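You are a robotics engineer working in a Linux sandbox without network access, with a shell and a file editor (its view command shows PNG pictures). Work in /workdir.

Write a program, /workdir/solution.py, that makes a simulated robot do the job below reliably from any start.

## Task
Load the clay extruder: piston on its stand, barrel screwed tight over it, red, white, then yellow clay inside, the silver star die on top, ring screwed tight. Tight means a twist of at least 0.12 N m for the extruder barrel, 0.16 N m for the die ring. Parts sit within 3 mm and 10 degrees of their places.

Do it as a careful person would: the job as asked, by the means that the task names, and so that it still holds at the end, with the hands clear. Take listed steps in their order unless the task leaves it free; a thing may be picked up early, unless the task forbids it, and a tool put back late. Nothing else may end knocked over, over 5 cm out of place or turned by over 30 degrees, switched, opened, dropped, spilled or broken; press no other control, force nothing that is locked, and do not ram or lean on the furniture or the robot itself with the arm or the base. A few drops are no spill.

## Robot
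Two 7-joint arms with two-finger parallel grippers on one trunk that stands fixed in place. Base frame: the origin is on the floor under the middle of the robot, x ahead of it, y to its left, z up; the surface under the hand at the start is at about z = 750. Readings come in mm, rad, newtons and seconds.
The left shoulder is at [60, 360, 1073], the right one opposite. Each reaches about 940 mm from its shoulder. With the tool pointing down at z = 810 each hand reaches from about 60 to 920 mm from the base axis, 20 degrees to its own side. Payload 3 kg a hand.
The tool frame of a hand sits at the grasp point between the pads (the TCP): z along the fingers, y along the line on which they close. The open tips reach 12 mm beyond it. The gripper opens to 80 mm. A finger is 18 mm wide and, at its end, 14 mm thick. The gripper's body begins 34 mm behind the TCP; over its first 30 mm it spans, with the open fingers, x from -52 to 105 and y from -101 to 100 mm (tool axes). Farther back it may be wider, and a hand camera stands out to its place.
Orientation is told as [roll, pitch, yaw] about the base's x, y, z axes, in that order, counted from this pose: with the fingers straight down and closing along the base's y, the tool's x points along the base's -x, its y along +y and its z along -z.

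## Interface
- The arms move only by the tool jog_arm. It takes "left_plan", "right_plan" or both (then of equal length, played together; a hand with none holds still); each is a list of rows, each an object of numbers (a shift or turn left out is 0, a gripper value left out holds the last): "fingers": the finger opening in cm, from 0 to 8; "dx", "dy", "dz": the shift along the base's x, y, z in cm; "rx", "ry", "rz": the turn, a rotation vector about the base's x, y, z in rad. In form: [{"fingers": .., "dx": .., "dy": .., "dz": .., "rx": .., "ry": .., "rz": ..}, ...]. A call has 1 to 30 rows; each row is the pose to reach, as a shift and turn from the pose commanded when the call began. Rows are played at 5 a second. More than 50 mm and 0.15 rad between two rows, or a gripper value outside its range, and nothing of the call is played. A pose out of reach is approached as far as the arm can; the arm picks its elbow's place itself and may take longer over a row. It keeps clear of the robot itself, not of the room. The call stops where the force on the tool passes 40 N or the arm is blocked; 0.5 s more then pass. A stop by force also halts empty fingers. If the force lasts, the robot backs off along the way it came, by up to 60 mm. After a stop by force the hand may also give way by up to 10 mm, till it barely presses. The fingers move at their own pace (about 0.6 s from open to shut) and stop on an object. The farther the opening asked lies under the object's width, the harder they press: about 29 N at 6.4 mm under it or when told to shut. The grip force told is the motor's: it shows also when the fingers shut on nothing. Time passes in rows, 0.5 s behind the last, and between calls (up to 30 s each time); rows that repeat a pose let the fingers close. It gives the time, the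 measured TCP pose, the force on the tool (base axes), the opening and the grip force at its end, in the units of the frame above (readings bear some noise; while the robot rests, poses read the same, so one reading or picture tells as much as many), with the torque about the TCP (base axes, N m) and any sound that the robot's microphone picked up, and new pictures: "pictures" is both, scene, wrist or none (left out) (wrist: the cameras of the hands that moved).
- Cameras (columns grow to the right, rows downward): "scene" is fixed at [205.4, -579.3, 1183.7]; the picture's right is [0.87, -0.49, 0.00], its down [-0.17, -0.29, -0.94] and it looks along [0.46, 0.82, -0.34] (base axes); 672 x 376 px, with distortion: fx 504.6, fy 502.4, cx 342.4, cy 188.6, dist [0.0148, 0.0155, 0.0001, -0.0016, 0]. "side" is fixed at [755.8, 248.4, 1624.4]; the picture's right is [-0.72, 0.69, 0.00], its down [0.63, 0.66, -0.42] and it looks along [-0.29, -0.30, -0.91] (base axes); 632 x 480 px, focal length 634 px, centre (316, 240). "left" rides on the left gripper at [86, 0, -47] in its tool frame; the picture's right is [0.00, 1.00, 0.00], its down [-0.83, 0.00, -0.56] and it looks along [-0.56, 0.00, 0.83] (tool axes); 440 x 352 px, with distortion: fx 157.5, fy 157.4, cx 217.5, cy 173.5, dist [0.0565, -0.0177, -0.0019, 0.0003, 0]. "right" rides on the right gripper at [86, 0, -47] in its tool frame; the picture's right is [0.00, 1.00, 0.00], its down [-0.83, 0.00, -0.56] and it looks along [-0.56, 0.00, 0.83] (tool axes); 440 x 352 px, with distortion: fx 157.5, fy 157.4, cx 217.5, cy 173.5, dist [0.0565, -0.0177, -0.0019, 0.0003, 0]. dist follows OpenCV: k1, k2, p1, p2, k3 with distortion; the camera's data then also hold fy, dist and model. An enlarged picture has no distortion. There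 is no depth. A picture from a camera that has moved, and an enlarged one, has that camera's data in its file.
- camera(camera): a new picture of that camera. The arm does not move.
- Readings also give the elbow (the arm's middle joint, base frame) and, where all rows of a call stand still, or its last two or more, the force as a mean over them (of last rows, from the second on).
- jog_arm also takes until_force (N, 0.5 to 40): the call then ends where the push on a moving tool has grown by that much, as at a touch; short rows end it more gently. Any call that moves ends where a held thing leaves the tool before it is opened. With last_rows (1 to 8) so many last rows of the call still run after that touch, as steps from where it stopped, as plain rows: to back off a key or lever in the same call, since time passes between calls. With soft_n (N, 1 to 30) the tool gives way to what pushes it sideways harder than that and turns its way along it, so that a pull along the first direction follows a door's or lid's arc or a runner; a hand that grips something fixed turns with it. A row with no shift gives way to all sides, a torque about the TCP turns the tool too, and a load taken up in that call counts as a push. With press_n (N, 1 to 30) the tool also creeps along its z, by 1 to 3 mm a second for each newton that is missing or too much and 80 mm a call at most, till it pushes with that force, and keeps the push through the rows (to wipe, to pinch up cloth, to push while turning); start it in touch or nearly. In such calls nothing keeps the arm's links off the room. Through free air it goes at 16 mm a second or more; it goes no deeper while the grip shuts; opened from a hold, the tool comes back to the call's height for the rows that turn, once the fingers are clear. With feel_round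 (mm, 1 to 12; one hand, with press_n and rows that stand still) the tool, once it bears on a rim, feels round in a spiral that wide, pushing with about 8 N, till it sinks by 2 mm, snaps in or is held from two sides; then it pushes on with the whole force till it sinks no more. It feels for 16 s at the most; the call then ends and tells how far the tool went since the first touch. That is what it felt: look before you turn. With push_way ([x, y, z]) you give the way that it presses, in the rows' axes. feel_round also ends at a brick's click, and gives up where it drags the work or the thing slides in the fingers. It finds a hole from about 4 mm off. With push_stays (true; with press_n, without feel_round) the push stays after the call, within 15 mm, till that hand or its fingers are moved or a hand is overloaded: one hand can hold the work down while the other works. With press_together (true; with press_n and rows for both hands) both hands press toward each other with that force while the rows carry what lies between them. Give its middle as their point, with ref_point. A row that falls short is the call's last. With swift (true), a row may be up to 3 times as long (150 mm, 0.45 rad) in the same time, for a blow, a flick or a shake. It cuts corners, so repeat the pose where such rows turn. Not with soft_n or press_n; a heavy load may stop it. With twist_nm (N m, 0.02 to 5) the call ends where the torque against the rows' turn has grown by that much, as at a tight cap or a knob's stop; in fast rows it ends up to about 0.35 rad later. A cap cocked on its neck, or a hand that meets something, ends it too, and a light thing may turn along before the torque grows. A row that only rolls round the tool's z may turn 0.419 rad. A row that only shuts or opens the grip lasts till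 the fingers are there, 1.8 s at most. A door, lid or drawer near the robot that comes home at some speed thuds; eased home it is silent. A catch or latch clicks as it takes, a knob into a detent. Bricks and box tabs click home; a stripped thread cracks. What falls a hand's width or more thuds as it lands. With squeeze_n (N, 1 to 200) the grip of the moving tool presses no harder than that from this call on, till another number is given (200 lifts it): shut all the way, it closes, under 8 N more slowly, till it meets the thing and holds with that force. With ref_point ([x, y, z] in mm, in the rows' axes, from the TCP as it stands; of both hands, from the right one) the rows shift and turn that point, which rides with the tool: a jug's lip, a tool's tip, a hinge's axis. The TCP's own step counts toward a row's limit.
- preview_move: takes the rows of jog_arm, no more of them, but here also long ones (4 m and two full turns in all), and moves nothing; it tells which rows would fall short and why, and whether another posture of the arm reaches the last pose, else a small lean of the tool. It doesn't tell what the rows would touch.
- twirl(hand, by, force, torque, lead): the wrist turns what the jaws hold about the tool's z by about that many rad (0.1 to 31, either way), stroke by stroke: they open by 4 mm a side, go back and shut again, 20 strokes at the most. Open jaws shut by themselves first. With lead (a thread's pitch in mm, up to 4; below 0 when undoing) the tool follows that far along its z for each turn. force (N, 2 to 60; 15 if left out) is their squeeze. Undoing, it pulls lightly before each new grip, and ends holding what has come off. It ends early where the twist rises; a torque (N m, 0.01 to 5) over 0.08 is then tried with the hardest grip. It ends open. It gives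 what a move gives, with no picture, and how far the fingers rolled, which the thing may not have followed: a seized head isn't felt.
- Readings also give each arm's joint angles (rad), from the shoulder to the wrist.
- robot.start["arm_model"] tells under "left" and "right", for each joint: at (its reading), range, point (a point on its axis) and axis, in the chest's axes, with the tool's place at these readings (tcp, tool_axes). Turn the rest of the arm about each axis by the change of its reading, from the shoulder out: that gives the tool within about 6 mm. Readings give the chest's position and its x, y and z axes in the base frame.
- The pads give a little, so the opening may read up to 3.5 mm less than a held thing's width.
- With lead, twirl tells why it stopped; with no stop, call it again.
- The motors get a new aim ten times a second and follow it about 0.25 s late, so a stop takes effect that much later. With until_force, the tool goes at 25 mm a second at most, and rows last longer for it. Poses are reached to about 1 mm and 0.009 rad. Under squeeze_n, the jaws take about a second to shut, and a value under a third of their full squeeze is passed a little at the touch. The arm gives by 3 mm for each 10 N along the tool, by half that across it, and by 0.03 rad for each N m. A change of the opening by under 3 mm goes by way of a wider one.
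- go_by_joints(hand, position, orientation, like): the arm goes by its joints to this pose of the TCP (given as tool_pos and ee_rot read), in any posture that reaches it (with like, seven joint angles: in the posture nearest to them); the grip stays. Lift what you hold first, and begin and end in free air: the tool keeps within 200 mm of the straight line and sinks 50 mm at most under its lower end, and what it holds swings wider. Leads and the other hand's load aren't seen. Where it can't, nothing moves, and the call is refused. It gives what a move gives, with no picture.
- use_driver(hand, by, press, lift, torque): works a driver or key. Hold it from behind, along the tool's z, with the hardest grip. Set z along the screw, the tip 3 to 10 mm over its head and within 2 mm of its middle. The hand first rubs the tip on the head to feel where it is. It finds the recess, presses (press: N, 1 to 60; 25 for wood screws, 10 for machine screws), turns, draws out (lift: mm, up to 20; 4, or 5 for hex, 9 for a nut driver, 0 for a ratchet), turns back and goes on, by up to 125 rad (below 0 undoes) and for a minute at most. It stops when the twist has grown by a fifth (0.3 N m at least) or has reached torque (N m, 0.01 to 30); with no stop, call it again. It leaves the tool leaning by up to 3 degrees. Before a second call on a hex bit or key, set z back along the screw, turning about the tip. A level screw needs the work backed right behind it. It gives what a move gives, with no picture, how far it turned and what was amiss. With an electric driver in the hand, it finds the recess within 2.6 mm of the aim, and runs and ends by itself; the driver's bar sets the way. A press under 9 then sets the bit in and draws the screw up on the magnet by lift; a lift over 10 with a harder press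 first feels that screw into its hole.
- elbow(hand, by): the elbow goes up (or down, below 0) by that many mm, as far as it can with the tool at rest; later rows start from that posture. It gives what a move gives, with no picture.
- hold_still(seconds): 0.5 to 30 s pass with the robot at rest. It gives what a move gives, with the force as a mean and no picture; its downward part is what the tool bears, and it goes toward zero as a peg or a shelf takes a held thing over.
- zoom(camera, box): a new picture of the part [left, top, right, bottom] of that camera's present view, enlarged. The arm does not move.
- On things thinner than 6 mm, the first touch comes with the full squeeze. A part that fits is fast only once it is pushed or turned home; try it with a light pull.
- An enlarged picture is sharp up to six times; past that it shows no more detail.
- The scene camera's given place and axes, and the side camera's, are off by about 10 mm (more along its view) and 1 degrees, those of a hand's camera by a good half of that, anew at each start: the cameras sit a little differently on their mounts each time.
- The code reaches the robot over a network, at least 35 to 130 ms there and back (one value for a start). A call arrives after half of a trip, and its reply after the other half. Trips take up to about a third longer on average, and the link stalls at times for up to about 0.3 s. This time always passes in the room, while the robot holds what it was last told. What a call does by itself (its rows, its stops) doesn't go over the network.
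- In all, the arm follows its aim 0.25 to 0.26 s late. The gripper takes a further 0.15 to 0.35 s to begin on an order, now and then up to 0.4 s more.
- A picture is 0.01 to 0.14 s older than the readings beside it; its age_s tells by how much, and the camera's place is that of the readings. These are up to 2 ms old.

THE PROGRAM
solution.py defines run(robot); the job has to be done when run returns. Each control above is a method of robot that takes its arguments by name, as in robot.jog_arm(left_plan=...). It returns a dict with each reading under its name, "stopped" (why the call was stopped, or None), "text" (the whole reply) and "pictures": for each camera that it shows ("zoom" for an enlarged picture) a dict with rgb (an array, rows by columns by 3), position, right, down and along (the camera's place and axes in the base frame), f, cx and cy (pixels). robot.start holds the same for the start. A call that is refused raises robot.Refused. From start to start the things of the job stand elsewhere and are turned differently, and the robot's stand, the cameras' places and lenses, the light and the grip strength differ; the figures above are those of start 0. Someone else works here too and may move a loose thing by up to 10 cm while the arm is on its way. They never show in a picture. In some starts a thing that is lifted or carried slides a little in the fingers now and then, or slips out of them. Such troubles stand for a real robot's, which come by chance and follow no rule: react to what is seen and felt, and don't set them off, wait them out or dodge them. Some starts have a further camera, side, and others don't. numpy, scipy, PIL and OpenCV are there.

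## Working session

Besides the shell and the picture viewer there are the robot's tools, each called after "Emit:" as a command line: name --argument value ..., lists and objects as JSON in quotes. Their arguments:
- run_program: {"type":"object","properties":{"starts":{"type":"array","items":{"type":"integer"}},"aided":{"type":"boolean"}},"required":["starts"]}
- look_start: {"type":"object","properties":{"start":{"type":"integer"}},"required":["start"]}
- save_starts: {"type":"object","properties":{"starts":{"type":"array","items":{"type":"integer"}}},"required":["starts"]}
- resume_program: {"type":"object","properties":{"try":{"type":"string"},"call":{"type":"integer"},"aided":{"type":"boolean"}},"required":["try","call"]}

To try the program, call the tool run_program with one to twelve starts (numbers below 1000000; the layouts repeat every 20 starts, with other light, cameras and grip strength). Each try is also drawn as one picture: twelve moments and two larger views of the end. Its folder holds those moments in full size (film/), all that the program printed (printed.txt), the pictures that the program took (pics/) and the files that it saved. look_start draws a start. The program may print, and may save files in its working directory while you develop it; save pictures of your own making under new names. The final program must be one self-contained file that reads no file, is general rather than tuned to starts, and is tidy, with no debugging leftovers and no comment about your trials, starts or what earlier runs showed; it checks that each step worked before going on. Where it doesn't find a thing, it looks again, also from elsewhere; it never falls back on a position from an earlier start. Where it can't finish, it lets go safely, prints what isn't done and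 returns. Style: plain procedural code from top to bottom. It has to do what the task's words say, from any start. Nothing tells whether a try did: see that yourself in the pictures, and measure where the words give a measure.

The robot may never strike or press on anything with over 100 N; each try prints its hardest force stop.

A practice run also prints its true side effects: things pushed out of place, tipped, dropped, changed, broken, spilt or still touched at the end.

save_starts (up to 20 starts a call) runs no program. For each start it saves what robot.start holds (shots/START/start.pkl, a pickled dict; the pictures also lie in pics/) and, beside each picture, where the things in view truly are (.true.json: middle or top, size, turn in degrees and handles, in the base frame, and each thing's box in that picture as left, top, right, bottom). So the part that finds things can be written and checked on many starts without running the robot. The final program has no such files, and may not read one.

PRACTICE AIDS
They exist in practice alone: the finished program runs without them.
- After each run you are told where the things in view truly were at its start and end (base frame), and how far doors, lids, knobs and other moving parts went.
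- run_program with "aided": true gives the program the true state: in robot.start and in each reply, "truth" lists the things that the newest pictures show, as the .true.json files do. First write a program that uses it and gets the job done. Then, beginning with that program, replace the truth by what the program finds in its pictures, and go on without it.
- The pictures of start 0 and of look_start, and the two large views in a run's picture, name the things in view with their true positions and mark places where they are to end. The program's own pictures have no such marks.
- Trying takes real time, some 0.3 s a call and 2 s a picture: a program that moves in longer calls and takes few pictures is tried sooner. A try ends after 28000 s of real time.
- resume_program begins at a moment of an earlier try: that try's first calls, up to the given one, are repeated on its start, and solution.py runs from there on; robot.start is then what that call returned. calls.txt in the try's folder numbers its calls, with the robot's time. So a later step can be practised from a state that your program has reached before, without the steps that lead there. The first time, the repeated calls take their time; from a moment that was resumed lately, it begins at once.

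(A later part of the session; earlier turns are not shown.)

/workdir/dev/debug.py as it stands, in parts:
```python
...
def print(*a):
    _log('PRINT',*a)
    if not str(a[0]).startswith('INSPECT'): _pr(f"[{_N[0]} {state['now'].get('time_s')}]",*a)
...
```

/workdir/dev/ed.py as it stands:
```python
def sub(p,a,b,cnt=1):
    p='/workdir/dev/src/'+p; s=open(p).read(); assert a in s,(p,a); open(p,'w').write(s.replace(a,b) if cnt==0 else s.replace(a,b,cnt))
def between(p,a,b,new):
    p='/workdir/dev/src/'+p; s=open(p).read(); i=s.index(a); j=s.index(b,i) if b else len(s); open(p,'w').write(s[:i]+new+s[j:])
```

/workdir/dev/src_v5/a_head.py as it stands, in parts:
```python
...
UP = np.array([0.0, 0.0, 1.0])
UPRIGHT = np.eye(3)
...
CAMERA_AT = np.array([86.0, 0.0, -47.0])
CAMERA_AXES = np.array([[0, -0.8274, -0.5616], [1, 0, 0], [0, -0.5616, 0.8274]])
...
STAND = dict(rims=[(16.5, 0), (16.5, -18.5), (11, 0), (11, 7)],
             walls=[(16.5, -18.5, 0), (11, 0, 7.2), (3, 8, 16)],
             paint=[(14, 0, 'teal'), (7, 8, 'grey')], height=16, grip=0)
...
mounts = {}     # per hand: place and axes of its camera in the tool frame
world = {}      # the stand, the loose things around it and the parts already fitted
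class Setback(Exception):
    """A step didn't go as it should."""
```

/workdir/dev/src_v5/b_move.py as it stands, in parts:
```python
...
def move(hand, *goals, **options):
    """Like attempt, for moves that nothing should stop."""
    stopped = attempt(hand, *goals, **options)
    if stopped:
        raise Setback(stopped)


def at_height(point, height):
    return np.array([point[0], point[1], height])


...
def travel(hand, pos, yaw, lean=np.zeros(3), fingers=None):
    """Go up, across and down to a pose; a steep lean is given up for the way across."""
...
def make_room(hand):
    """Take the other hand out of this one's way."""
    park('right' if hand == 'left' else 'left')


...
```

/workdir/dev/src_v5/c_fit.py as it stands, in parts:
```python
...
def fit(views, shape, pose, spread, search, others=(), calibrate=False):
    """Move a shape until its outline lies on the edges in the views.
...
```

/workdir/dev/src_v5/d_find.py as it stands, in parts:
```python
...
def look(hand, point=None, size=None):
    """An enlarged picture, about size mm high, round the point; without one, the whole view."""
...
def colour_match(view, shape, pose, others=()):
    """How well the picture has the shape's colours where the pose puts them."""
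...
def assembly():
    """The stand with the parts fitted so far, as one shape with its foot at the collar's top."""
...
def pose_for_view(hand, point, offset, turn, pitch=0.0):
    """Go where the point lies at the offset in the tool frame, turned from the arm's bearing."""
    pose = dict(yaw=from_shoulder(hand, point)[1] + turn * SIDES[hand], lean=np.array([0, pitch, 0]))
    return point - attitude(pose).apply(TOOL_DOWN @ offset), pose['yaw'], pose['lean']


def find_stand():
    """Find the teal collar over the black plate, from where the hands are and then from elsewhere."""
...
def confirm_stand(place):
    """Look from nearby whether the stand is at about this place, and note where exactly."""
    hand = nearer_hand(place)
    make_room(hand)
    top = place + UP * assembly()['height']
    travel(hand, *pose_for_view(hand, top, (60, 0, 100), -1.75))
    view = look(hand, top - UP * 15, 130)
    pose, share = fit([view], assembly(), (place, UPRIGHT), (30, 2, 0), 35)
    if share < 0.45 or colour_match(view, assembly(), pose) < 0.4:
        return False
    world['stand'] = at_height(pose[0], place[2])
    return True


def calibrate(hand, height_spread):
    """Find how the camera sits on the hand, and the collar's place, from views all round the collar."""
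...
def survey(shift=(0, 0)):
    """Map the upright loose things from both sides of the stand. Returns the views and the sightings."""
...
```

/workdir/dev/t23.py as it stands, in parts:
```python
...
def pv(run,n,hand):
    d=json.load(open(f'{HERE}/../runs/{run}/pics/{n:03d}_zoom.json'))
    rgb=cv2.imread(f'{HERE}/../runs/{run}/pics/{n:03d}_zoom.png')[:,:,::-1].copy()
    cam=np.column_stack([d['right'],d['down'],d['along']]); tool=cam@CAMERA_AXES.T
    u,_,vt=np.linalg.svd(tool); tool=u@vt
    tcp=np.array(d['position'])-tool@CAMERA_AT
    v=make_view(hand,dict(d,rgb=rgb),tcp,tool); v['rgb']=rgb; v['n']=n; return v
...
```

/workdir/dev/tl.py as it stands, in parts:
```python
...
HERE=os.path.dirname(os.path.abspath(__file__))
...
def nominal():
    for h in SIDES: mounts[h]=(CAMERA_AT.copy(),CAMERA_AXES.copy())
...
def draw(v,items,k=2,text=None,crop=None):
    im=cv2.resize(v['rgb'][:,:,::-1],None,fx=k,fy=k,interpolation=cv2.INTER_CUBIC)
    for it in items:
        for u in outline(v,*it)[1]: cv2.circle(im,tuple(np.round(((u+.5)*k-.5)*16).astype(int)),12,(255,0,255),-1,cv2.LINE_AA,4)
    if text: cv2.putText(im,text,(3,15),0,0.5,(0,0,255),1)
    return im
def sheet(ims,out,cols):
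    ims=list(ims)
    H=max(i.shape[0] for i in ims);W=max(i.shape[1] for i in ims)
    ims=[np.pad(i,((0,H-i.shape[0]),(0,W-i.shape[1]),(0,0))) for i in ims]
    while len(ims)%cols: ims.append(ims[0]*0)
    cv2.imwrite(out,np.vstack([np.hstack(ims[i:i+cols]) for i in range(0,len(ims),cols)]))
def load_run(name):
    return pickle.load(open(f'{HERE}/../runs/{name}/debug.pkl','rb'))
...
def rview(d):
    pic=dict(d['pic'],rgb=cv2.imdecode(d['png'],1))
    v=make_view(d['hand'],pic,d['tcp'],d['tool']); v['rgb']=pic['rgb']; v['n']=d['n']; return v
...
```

View /workdir/view/v116.png

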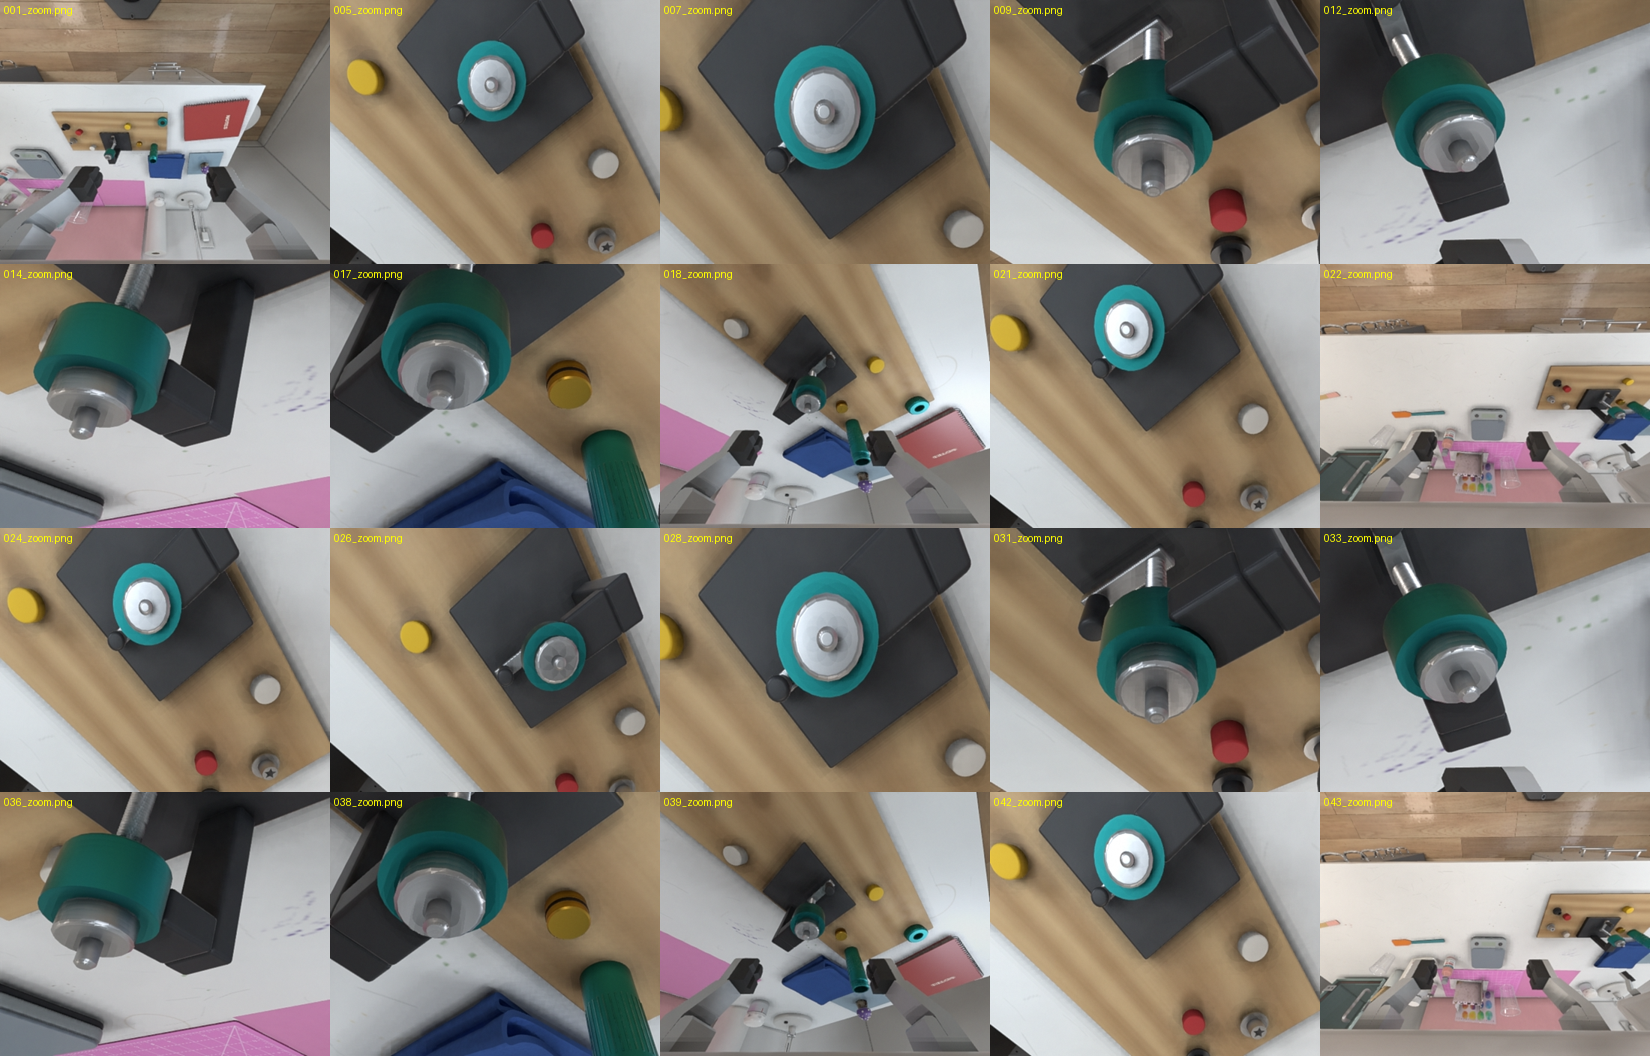

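```bash
cd /workdir/dev; cat > t25.py <<'E'
from t23 import *
run='032_start116'
world.update(stand=np.array([700,20,844.]),fitted=[],loose={},held=None)
ims=[]
for ns in ((7,9,12,14,17),(28,31,33,36,38)):
    V=[pv(run,n,'left') for n in ns]
    st=V[1]['tcp']-UP*45; st[2]=844
    print([v['tcp'].round(0) for v in V])
    nominal()
    ims+=[draw(v,[(STAND,(st,UPRIGHT))],1,'start') for v in V]
    pose,share=fit(V,STAND,(st,UPRIGHT),(10,10,0),14,calibrate=True); m=mounts['left']
    print(st,pose[0],share,[round(fit([v],STAND,pose,(0,0,0),0)[1],2) for v in V],m[0],Rot.from_matrix(CAMERA_AXES.T@m[1]).as_rotvec()*1000)
    ims+=[draw(v,[(STAND,pose)],1,'fit') for v in V]
sheet([cv2.resize(i,None,fx=.75,fy=.75,interpolation=cv2.INTER_AREA) for i in ims],'/workdir/view/v.png',5)
E
python3 t25.py; grep -h mount ../runs/02[5-9]_*/log.txt ../runs/030_*/log.txt | sort -u | head -50
```

```text
[array([649., -39., 922.]), array([701.,  31., 890.]), array([669., -32., 905.]), array([705.,  98., 911.]), array([701.,  31., 890.])]
[701.47  31.26 844.  ] [699.88  19.95 845.62] 0.883190569836815 [0.96, 0.81, 0.92, 0.82, 0.93] [ 76.34   5.91 -42.92] [ 5.47  3.83 -5.99]
[array([648., -39., 920.]), array([699.,  30., 891.]), array([668., -31., 905.]), array([702.,  97., 909.]), array([700.,  32., 891.])]
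[699.48  30.14 844.  ] [700.05  20.03 849.58] 0.6821142357797093 [0.96, 0.8, 0.93, 0.26, 0.75] [ 77.38   6.47 -46.44] [-2.52  0.28 -4.26]
     mount [ 75.89   0.7  -45.59] [-17.2   -6.26   7.41]
     mount [ 78.56  -4.13 -44.34] [ -8.19 -11.68  -5.74]
     mount [ 79.78   1.96 -39.06] [-10.21   1.09   6.17]
     mount [ 80.82  -0.14 -41.74] [-7.92 -1.74 -4.48]
     mount [ 81.49  -0.79 -47.08] [ 2.35  5.07 -2.6 ]
     mount [ 82.62  -3.42 -43.94] [-1.72 -3.49 -0.21]
     mount [ 82.96   4.65 -39.05] [-1.16  4.62  5.2 ]
     mount [ 83.58   0.02 -44.75] [-7.73  1.72 -3.71]
     mount [ 83.61   0.12 -37.85] [-7.84 15.26 -9.12]
     mount [ 83.74  -0.03 -42.73] [ 3.44  6.23 -0.34]
     mount [ 84.21   4.87 -42.76] [-7.12 -3.74  5.67]
     mount [ 84.41  -3.39 -49.9 ] [-3.6  -7.08  3.78]
     mount [ 84.72   3.68 -36.35] [11.97 -5.67 -5.56]
     mount [ 84.72  -6.79 -46.1 ] [ 4.72  2.41 13.19]
     mount [ 84.77   4.74 -45.75] [ 9.45  7.29 -4.76]
     mount [ 85.     1.76 -45.87] [ 9.74  7.53 -0.7 ]
     mount [ 85.28  -0.94 -47.75] [ 2.59 -2.56 -4.65]
     mount [ 85.78   0.37 -43.33] [ 3.82  4.77 -3.98]
     mount [ 85.95   2.32 -52.72] [ 3.37  9.13 -9.53]
     mount [ 86.02   1.44 -49.01] [-12.12   1.32   7.43]
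     mount [ 86.29   0.56 -51.67] [-12.38  10.66  -5.  ]
     mount [ 86.41   9.36 -45.53] [  1.72 -18.29   1.33]
     mount [ 86.95  -1.45 -46.16] [-1.07  1.68  7.54]
     mount [ 87.34   3.03 -46.7 ] [ 1.64  4.16 13.69]
     mount [ 87.71  -2.64 -45.76] [-5.36  2.75 -8.23]
     mount [ 88.34   1.77 -54.9 ] [-4.46 -1.48 -2.07]
     mount [ 88.34  -1.78 -54.23] [-0.65 -3.09 -2.02]
     mount [ 88.39  -3.79 -42.92] [-8.24  0.98 -7.74]
     mount [ 88.46  -1.88 -56.81] [ 0.46  7.1  10.42]
     mount [ 88.92   3.17 -47.39] [-7.26 12.85  8.3 ]
     mount [ 88.96  -5.46 -44.82] [ 2.07  0.49 13.74]
     mount [ 89.12   1.99 -45.68] [ 4.4   3.32 -2.71]
     mount [ 90.     0.46 -56.57] [-4.54 -2.09 -8.6 ]
     mount [ 90.36  -3.09 -54.23] [ 7.31 -7.88  2.82]
     mount [ 90.45  -4.37 -42.24] [-5.36 -2.28 -1.5 ]
     mount [ 90.62  -4.32 -51.33] [-5.64 -8.18 -3.12]
     mount [ 90.79   3.79 -48.4 ] [ 7.18 -1.88 12.76]
     mount [ 90.8   -3.08 -59.45] [-0.54 -5.12  4.9 ]
     mount [ 91.16   5.7  -40.81] [-7.93  3.67 10.52]
     mount [ 91.55  -2.39 -53.84] [-11.36   1.39  -3.13]
     mount [ 91.76  -3.82 -50.26] [ -6.   -12.24   4.85]
     mount [ 91.84  -2.99 -49.59] [ 8.82 -3.   -2.55]
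     mount [ 92.14  -1.41 -50.57] [-5.91 10.97  5.57]
     mount [ 94.43   5.43 -58.78] [-4.56 -4.64  7.28]
     mount [ 94.84   6.31 -51.64] [-14.94 -17.03   4.4 ]
     mount [ 96.67  -0.54 -57.98] [11.86 -4.27 -5.01]
     mount [ 97.16  -3.65 -54.42] [-8.68  4.87 -0.95]
     mount [ 98.07   2.98 -56.7 ] [-3.69 13.37 -8.75]
102 184.5 turn_until<screw L 29  {'press_n': 10, 'twist_nm': 0.26} pos [700.5, 19.3, 904.0] rot [-0.002, 0.0, 0.956] F [-0.1, 1.1, 1.1] M [-0.04, -0.02, -0.13] w 29.7 36.9 j [0.7, 0.8, -0.3, 1.4, 0.3, 1.0, 1.3] stopped in row 9 (left hand): the torque grew by the amount asked; the commanded pose is now the measured one
116 198.5 turn_until<screw L 17  {'press_n': 10, 'twist_nm': 0.08} pos [699.0, 20.0, 903.1] rot [0.002, -0.002, -2.299] F [1.3, -1.1, -0.5] M [0.04, -0.03, 0.06] w 29.7 28.8 j [0.2, 0.7, 0.3, 1.4, -0.3, 1.0, -1.7] stopped in row 14 (left hand): the torque grew by the amount asked; the commanded pose is now the measured one
```

View /workdir/view/v.png

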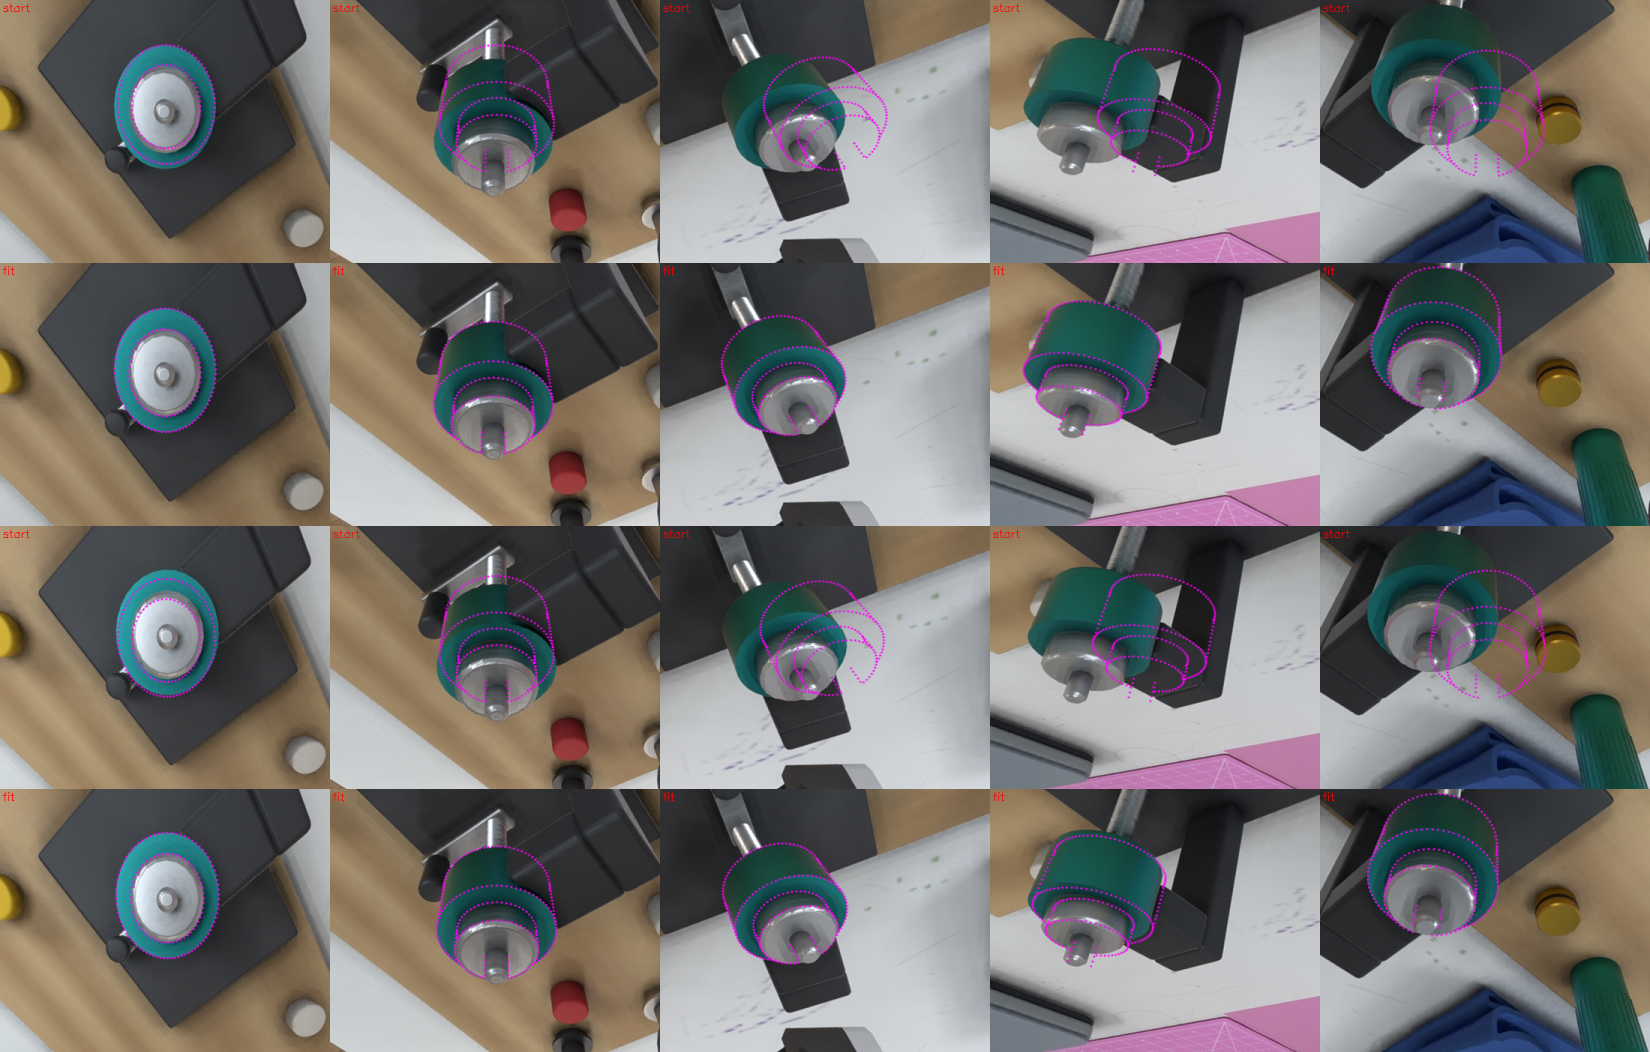

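```bash
cd /workdir/dev; nproc; cat > t26.py <<'E'
# convergence of the calibration for large mount errors
from t23 import *
from multiprocessing import Pool
cv2.setNumThreads(1)
def sets():
    out=[]
    for run in sorted(glob.glob(HERE+'/../runs/027_*')+glob.glob(HERE+'/../runs/030_*')):
        run=os.path.basename(run); D=load_run(run)
        vs=[d for d in D['views'] if d['where'].startswith('look<calibrate') or d['where'].startswith('calibrate')]
        for k in range(0,len(vs),5):
            g=vs[k:k+5]; f=[f for f in g[0]['fits'] if 'calibrate' in f[0]][0]
            out.append((run,g,f[2][0],f[5][g[0]['hand']]))
    return out
S=sets()
def m_old(V,st,hs):
    return fit(V,STAND,(st,UPRIGHT),(10,hs,0),14,calibrate=True)
def m_seq(*ss):
    def m(V,st,hs):
        pose=st,UPRIGHT
        for s in ss: pose,share=fit(V,STAND,pose,(10,hs,0),s,calibrate=True)
        return pose,share
    return m
def m_inc(V,st,hs):
    pose=st,UPRIGHT
    for k in (2,3,4,5): pose,share=fit(V[:k],STAND,pose,(10,hs,0),25,calibrate=True)
    return pose,share
M=dict(old=m_old,a14x2=m_seq(14,14),a25=m_seq(25),a25_10=m_seq(25,10),a30_20_10=m_seq(30,20,10),inc=m_inc)
def job(i):
    run,g,stand,(at,ax)=S[i]; hand=g[0]['hand']; V=[rview(d) for d in g]; rng=np.random.default_rng(i); res=[]
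    for mag in (0,12,16,20):
      for rep in range(1 if mag==0 else 2):
        e=rng.normal(size=3); e*=mag/np.linalg.norm(e); r=rng.normal(size=3)*0.01*(mag>0)
        m0=(at+e,ax@Rot.from_rotvec(r).as_matrix()); first=i%2==0
        st=stand+(V[0]['tool']@e)*[1,1,0]*first
        for name in sys.argv[1].split(','):
            mounts[hand]=m0; t=time.time(); pose,share=M[name](V,st.copy(),10 if first else 0); t=time.time()-t
            per=min(fit([v],STAND,pose,(0,0,0),0)[1] for v in V)
            res.append((name,mag,share>0.55 and per>0.4,np.linalg.norm(mounts[hand][0]-at),pose[0][2]-844,np.linalg.norm((pose[0]-stand)[:2]),per,t,first))
    return res
if __name__=='__main__':
    print(len(S))
    with Pool(os.cpu_count()) as p: R=sum(p.map(job,range(len(S))),[])
    for name in sys.argv[1].split(','):
        for mag in (0,12,16,20):
            r=[x for x in R if x[0]==name and x[1]==mag]; ok=[x for x in r if x[2]]; z=[x[4] for x in ok if x[8]]
            print(name,mag,'accepted',len(ok),'of',len(r),'mount err max %.1f, >2mm: %d'%(max(x[3] for x in ok),sum(x[3]>2 for x in ok)),'z mean %.2f sd %.2f max %.2f'%(np.mean(z),np.std(z),np.abs(z).max()),'xy max %.2f'%max(x[5] for x in ok),'per min %.2f'%min(x[6] for x in ok),'t %.1f'%np.mean([x[7] for x in r]))
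E
time python3 t26.py old,a14x2,a25_10,inc
```

```text
2
36
Still running in the background as job /tmp/bash_jobs.1000/f00691589fdb (pid 7972).
```

```bash
cat /tmp/bash_jobs.1000/f00691589fdb/stdout /tmp/bash_jobs.1000/f00691589fdb/stderr
```

```text
2
36
old 0 accepted 36 of 36 mount err max 0.1, >2mm: 0 z mean 0.19 sd 0.83 max 1.57 xy max 0.01 per min 0.68 t 0.6
old 12 accepted 70 of 72 mount err max 0.3, >2mm: 0 z mean 0.27 sd 0.83 max 1.61 xy max 0.02 per min 0.68 t 0.6
old 16 accepted 58 of 72 mount err max 0.4, >2mm: 0 z mean 0.16 sd 0.87 max 1.66 xy max 0.08 per min 0.68 t 0.6
old 20 accepted 41 of 72 mount err max 0.4, >2mm: 0 z mean 0.24 sd 0.64 max 1.37 xy max 0.02 per min 0.68 t 0.6
a14x2 0 accepted 36 of 36 mount err max 0.2, >2mm: 0 z mean 0.19 sd 0.84 max 1.57 xy max 0.01 per min 0.68 t 1.2
a14x2 12 accepted 72 of 72 mount err max 0.2, >2mm: 0 z mean 0.18 sd 0.84 max 1.57 xy max 0.02 per min 0.68 t 1.3
a14x2 16 accepted 67 of 72 mount err max 1.5, >2mm: 0 z mean 0.21 sd 0.90 max 1.88 xy max 0.34 per min 0.43 t 1.3
a14x2 20 accepted 59 of 72 mount err max 0.6, >2mm: 0 z mean 0.14 sd 0.83 max 1.60 xy max 0.02 per min 0.68 t 1.2
a25_10 0 accepted 36 of 36 mount err max 0.2, >2mm: 0 z mean 0.19 sd 0.84 max 1.57 xy max 0.01 per min 0.68 t 1.2
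a25_10 12 accepted 72 of 72 mount err max 0.2, >2mm: 0 z mean 0.19 sd 0.84 max 1.57 xy max 0.01 per min 0.68 t 1.3
a25_10 16 accepted 72 of 72 mount err max 0.2, >2mm: 0 z mean 0.19 sd 0.84 max 1.57 xy max 0.01 per min 0.68 t 1.3
a25_10 20 accepted 71 of 72 mount err max 0.2, >2mm: 0 z mean 0.21 sd 0.84 max 1.58 xy max 0.01 per min 0.68 t 1.2
inc 0 accepted 36 of 36 mount err max 0.2, >2mm: 0 z mean 0.18 sd 0.83 max 1.57 xy max 0.01 per min 0.68 t 1.7
inc 12 accepted 72 of 72 mount err max 0.2, >2mm: 0 z mean 0.18 sd 0.83 max 1.57 xy max 0.01 per min 0.68 t 1.8
inc 16 accepted 72 of 72 mount err max 0.2, >2mm: 0 z mean 0.18 sd 0.83 max 1.57 xy max 0.01 per min 0.68 t 1.7
inc 20 accepted 72 of 72 mount err max 0.2, >2mm: 0 z mean 0.18 sd 0.83 max 1.58 xy max 0.01 per min 0.68 t 1.7

real	11m40.905s
user	17m19.710s
sys	3m49.733s
```

```bash
cd /workdir/dev; python3 - <<'E'
from ed import *
between('d_find.py',"def calibrate(hand","def survey(",'''def calibrate(hand, height_spread):
    """Find how the camera sits on the hand, and the collar's place, from views all round the collar."""
    make_room(hand)
    for _ in range(3):
        views, pose = [], (world['stand'], UPRIGHT)
        for offset, turn, pitch in (((86, 0, 75), -1.75, 0), ((0, 0, 45), -1.75, 0), ((0, 70, 60), 0, 0),
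                                    ((0, -60, 70), 0, -0.4), ((0, 0, 45), 1.3, 0)):
            pos, yaw, lean = pose_for_view(hand, world['stand'], offset, turn, pitch)
            if views:
                move(hand, dict(pos=pos, yaw=yaw, lean=lean))
            else:
                travel(hand, pos, yaw, lean)
            views.append(look(hand, pose[0], 75))
            if len(views) > 1:
                pose, share = fit(views, STAND, pose, (10, height_spread, 0), 25, calibrate=True)
        if share > 0.55 and all(fit([view], STAND, pose, (0, 0, 0), 0)[1] > 0.4 for view in views):
            world['stand'] = pose[0]
            return
        mounts[hand] = CAMERA_AT, CAMERA_AXES
        find_stand()
    raise Setback('the views of the stand do not agree')


''')
E
cat > t27.py <<'E'
# basin of confirm_stand for large mount errors
from t23 import *
from multiprocessing import Pool
cv2.setNumThreads(1)
S=[]
for run in sorted(glob.glob(HERE+'/../runs/027_*')+glob.glob(HERE+'/../runs/030_*')):
    run=os.path.basename(run); D=load_run(run)
    ds=[d for d in D['views'] if 'confirm_stand<find_stand' in d['where']]
    sn=D['snap']['piston']
    for d in ds[:1]:
        f=d['fits'][0]
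        S.append((run,d,sn['mounts'][d['hand']],sn['world']['stand']))
M=dict(old=[(2,35)],z10=[(10,35)],z10x2=[(10,35),(10,10)],z10_45x2=[(10,45),(10,15)])
def job(i):
    run,d,(at,ax),stand=S[i]; hand=d['hand']; v=rview(d); rng=np.random.default_rng(i); res=[]
    for mag in (6,12,16,20):
      for rep in range(4):
        e=rng.normal(size=3); e*=mag/np.linalg.norm(e); r=rng.normal(size=3)*0.01
        mounts[hand]=(at+e,ax@Rot.from_rotvec(r).as_matrix())
        e0=np.array([-e[0],e[1],0])*1.2+rng.normal(size=3)*[5,5,0]
        for name,seq in M.items():
            pose=at_height(stand+e0,844),UPRIGHT
            for z,s in seq: pose,share=fit([v],STAND,pose,(30,z,0),s)
            c=colour_match(v,STAND,pose)
            res.append((name,mag,share>=0.45 and c>=0.4,share,np.linalg.norm((pose[0]-stand-v['tool']@e)[:2])))
    return res
if __name__=='__main__':
    print(len(S))
    with Pool(2) as p: R=sum(p.map(job,range(len(S))),[])
    for name in M:
        for mag in (6,12,16,20):
            r=[x for x in R if x[0]==name and x[1]==mag]; ok=[x for x in r if x[2]]
            print(name,mag,'accepted',len(ok),'of',len(r),'share p10 %.2f'%np.percentile([x[3] for x in r],10),'err max %.1f'%max(x[4] for x in ok))
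E
time OMP_NUM_THREADS=1 OPENBLAS_NUM_THREADS=1 python3 t27.py
```

```text
18
old 6 accepted 72 of 72 share p10 0.84 err max 5.7
old 12 accepted 72 of 72 share p10 0.84 err max 5.1
old 16 accepted 66 of 72 share p10 0.50 err max 5.5
old 20 accepted 47 of 72 share p10 0.24 err max 5.7
z10 6 accepted 72 of 72 share p10 0.84 err max 5.4
z10 12 accepted 71 of 72 share p10 0.82 err max 5.1
z10 16 accepted 65 of 72 share p10 0.49 err max 10.8
z10 20 accepted 45 of 72 share p10 0.26 err max 10.4
z10x2 6 accepted 72 of 72 share p10 0.84 err max 5.4
z10x2 12 accepted 71 of 72 share p10 0.84 err max 5.1
z10x2 16 accepted 71 of 72 share p10 0.83 err max 8.4
z10x2 20 accepted 62 of 72 share p10 0.43 err max 10.9
z10_45x2 6 accepted 72 of 72 share p10 0.84 err max 5.4
z10_45x2 12 accepted 71 of 72 share p10 0.84 err max 5.1
z10_45x2 16 accepted 72 of 72 share p10 0.82 err max 14.7
z10_45x2 20 accepted 67 of 72 share p10 0.50 err max 10.8
real	0m56.251s
user	1m30.608s
sys	0m15.256s
```

```bash
cd /workdir/dev; sed -i 's/^M=dict(.*/M=dict(z2=[(2,45),(2,15)],z4=[(4,45),(4,15)])/' t27.py; OMP_NUM_THREADS=1 OPENBLAS_NUM_THREADS=1 python3 t27.py; cat stats.py
```

```text
18
z2 6 accepted 72 of 72 share p10 0.84 err max 5.5
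z2 12 accepted 72 of 72 share p10 0.84 err max 5.1
z2 16 accepted 72 of 72 share p10 0.82 err max 4.3
z2 20 accepted 70 of 72 share p10 0.83 err max 4.6
z4 6 accepted 72 of 72 share p10 0.84 err max 5.4
z4 12 accepted 72 of 72 share p10 0.84 err max 5.1
z4 16 accepted 72 of 72 share p10 0.83 err max 5.1
z4 20 accepted 69 of 72 share p10 0.57 err max 4.5
import sys,glob,re,collections,numpy as np
runs=[d for p in sys.argv[1:] for d in sorted(glob.glob(f'/workdir/runs/{p}_*'))]
Q=collections.defaultdict(list); seat=collections.defaultdict(list); F=collections.defaultdict(list); stops=collections.Counter(); ins=[]
for r in runs:
    part='prep'; tag=r.split('/')[-1]; n=0; cnt=collections.Counter()
    for l in open(r+'/log.txt'):
        if l.startswith('======'): part=l[7:].split(' call')[0]
        m=re.match(r'(\d+) [\d.]+ (\S+) [LR] ',l)
        if m:
            n=int(m[1]); f=np.array(eval(re.search(r' F (\[.*?\])',l)[1]))
            F[m[2].split('<')[0]+(' press' if 'press_n' in l else '')].append((round(float(np.linalg.norm(f)),1),tag,n))
            if 'stopped' in l: stops[(part,m[2].split('<')[0],re.sub(r'.*hand\): ','',l.strip())[:40])]+=1
            if 'heard' in l or 'out of reach' in l: print(tag,l[:40],l[l.index(' j ['):][40:].strip()[:200])
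            if m[2].startswith('insert') and 'until_force' in l: cnt[part]+=1
        m=re.match(r'\s+fit \[.*?\] (\S+) at .* q ([\d.]+)',l)
        if m: Q[(m[1].split('<')[0] if not m[1].startswith('recognise') else m[1].split('<')[1],part)].append((float(m[2]),tag,n))
        m=re.match(r'\s+examine .* q ([\d.]+)',l)
        if m: Q[('examine',part)].append((float(m[1]),tag,n))
        m=re.match(r'\s+SEAT (.*) (\S+)$',l)
        if m: seat[m[1]].append(None if m[2]=='None' else round(float(m[2]),1))
    ins+=[(tag,p,c) for p,c in cnt.items() if c>1]
for k in sorted(Q):
    if k[0] in('check_neighbours','still_as_planned'): continue
    v=sorted(Q[k]); print(k,'med',v[len(v)//2][0],'low',[(a,b[4:].replace('start','s')+'/'+b[:3],c) for a,b,c in v[:2]])
for k,v in seat.items(): print(k,v)
for k,v in F.items(): print(k,sorted(v)[-2:])
for k,v in sorted(stops.items()): print(k,v)
print(ins)
```

```bash
cd /workdir/dev; python3 - <<'E'
from ed import *
sub('d_find.py',"""    pose, share = fit([view], assembly(), (place, UPRIGHT), (30, 2, 0), 35)
""","""    pose = place, UPRIGHT
    for search_radius in (45, 15):
        pose, share = fit([view], assembly(), pose, (30, 2, 0), search_radius)
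""")
E
./build.sh; cp -r src src_v6
```

```text
1294 ../solution.py
```

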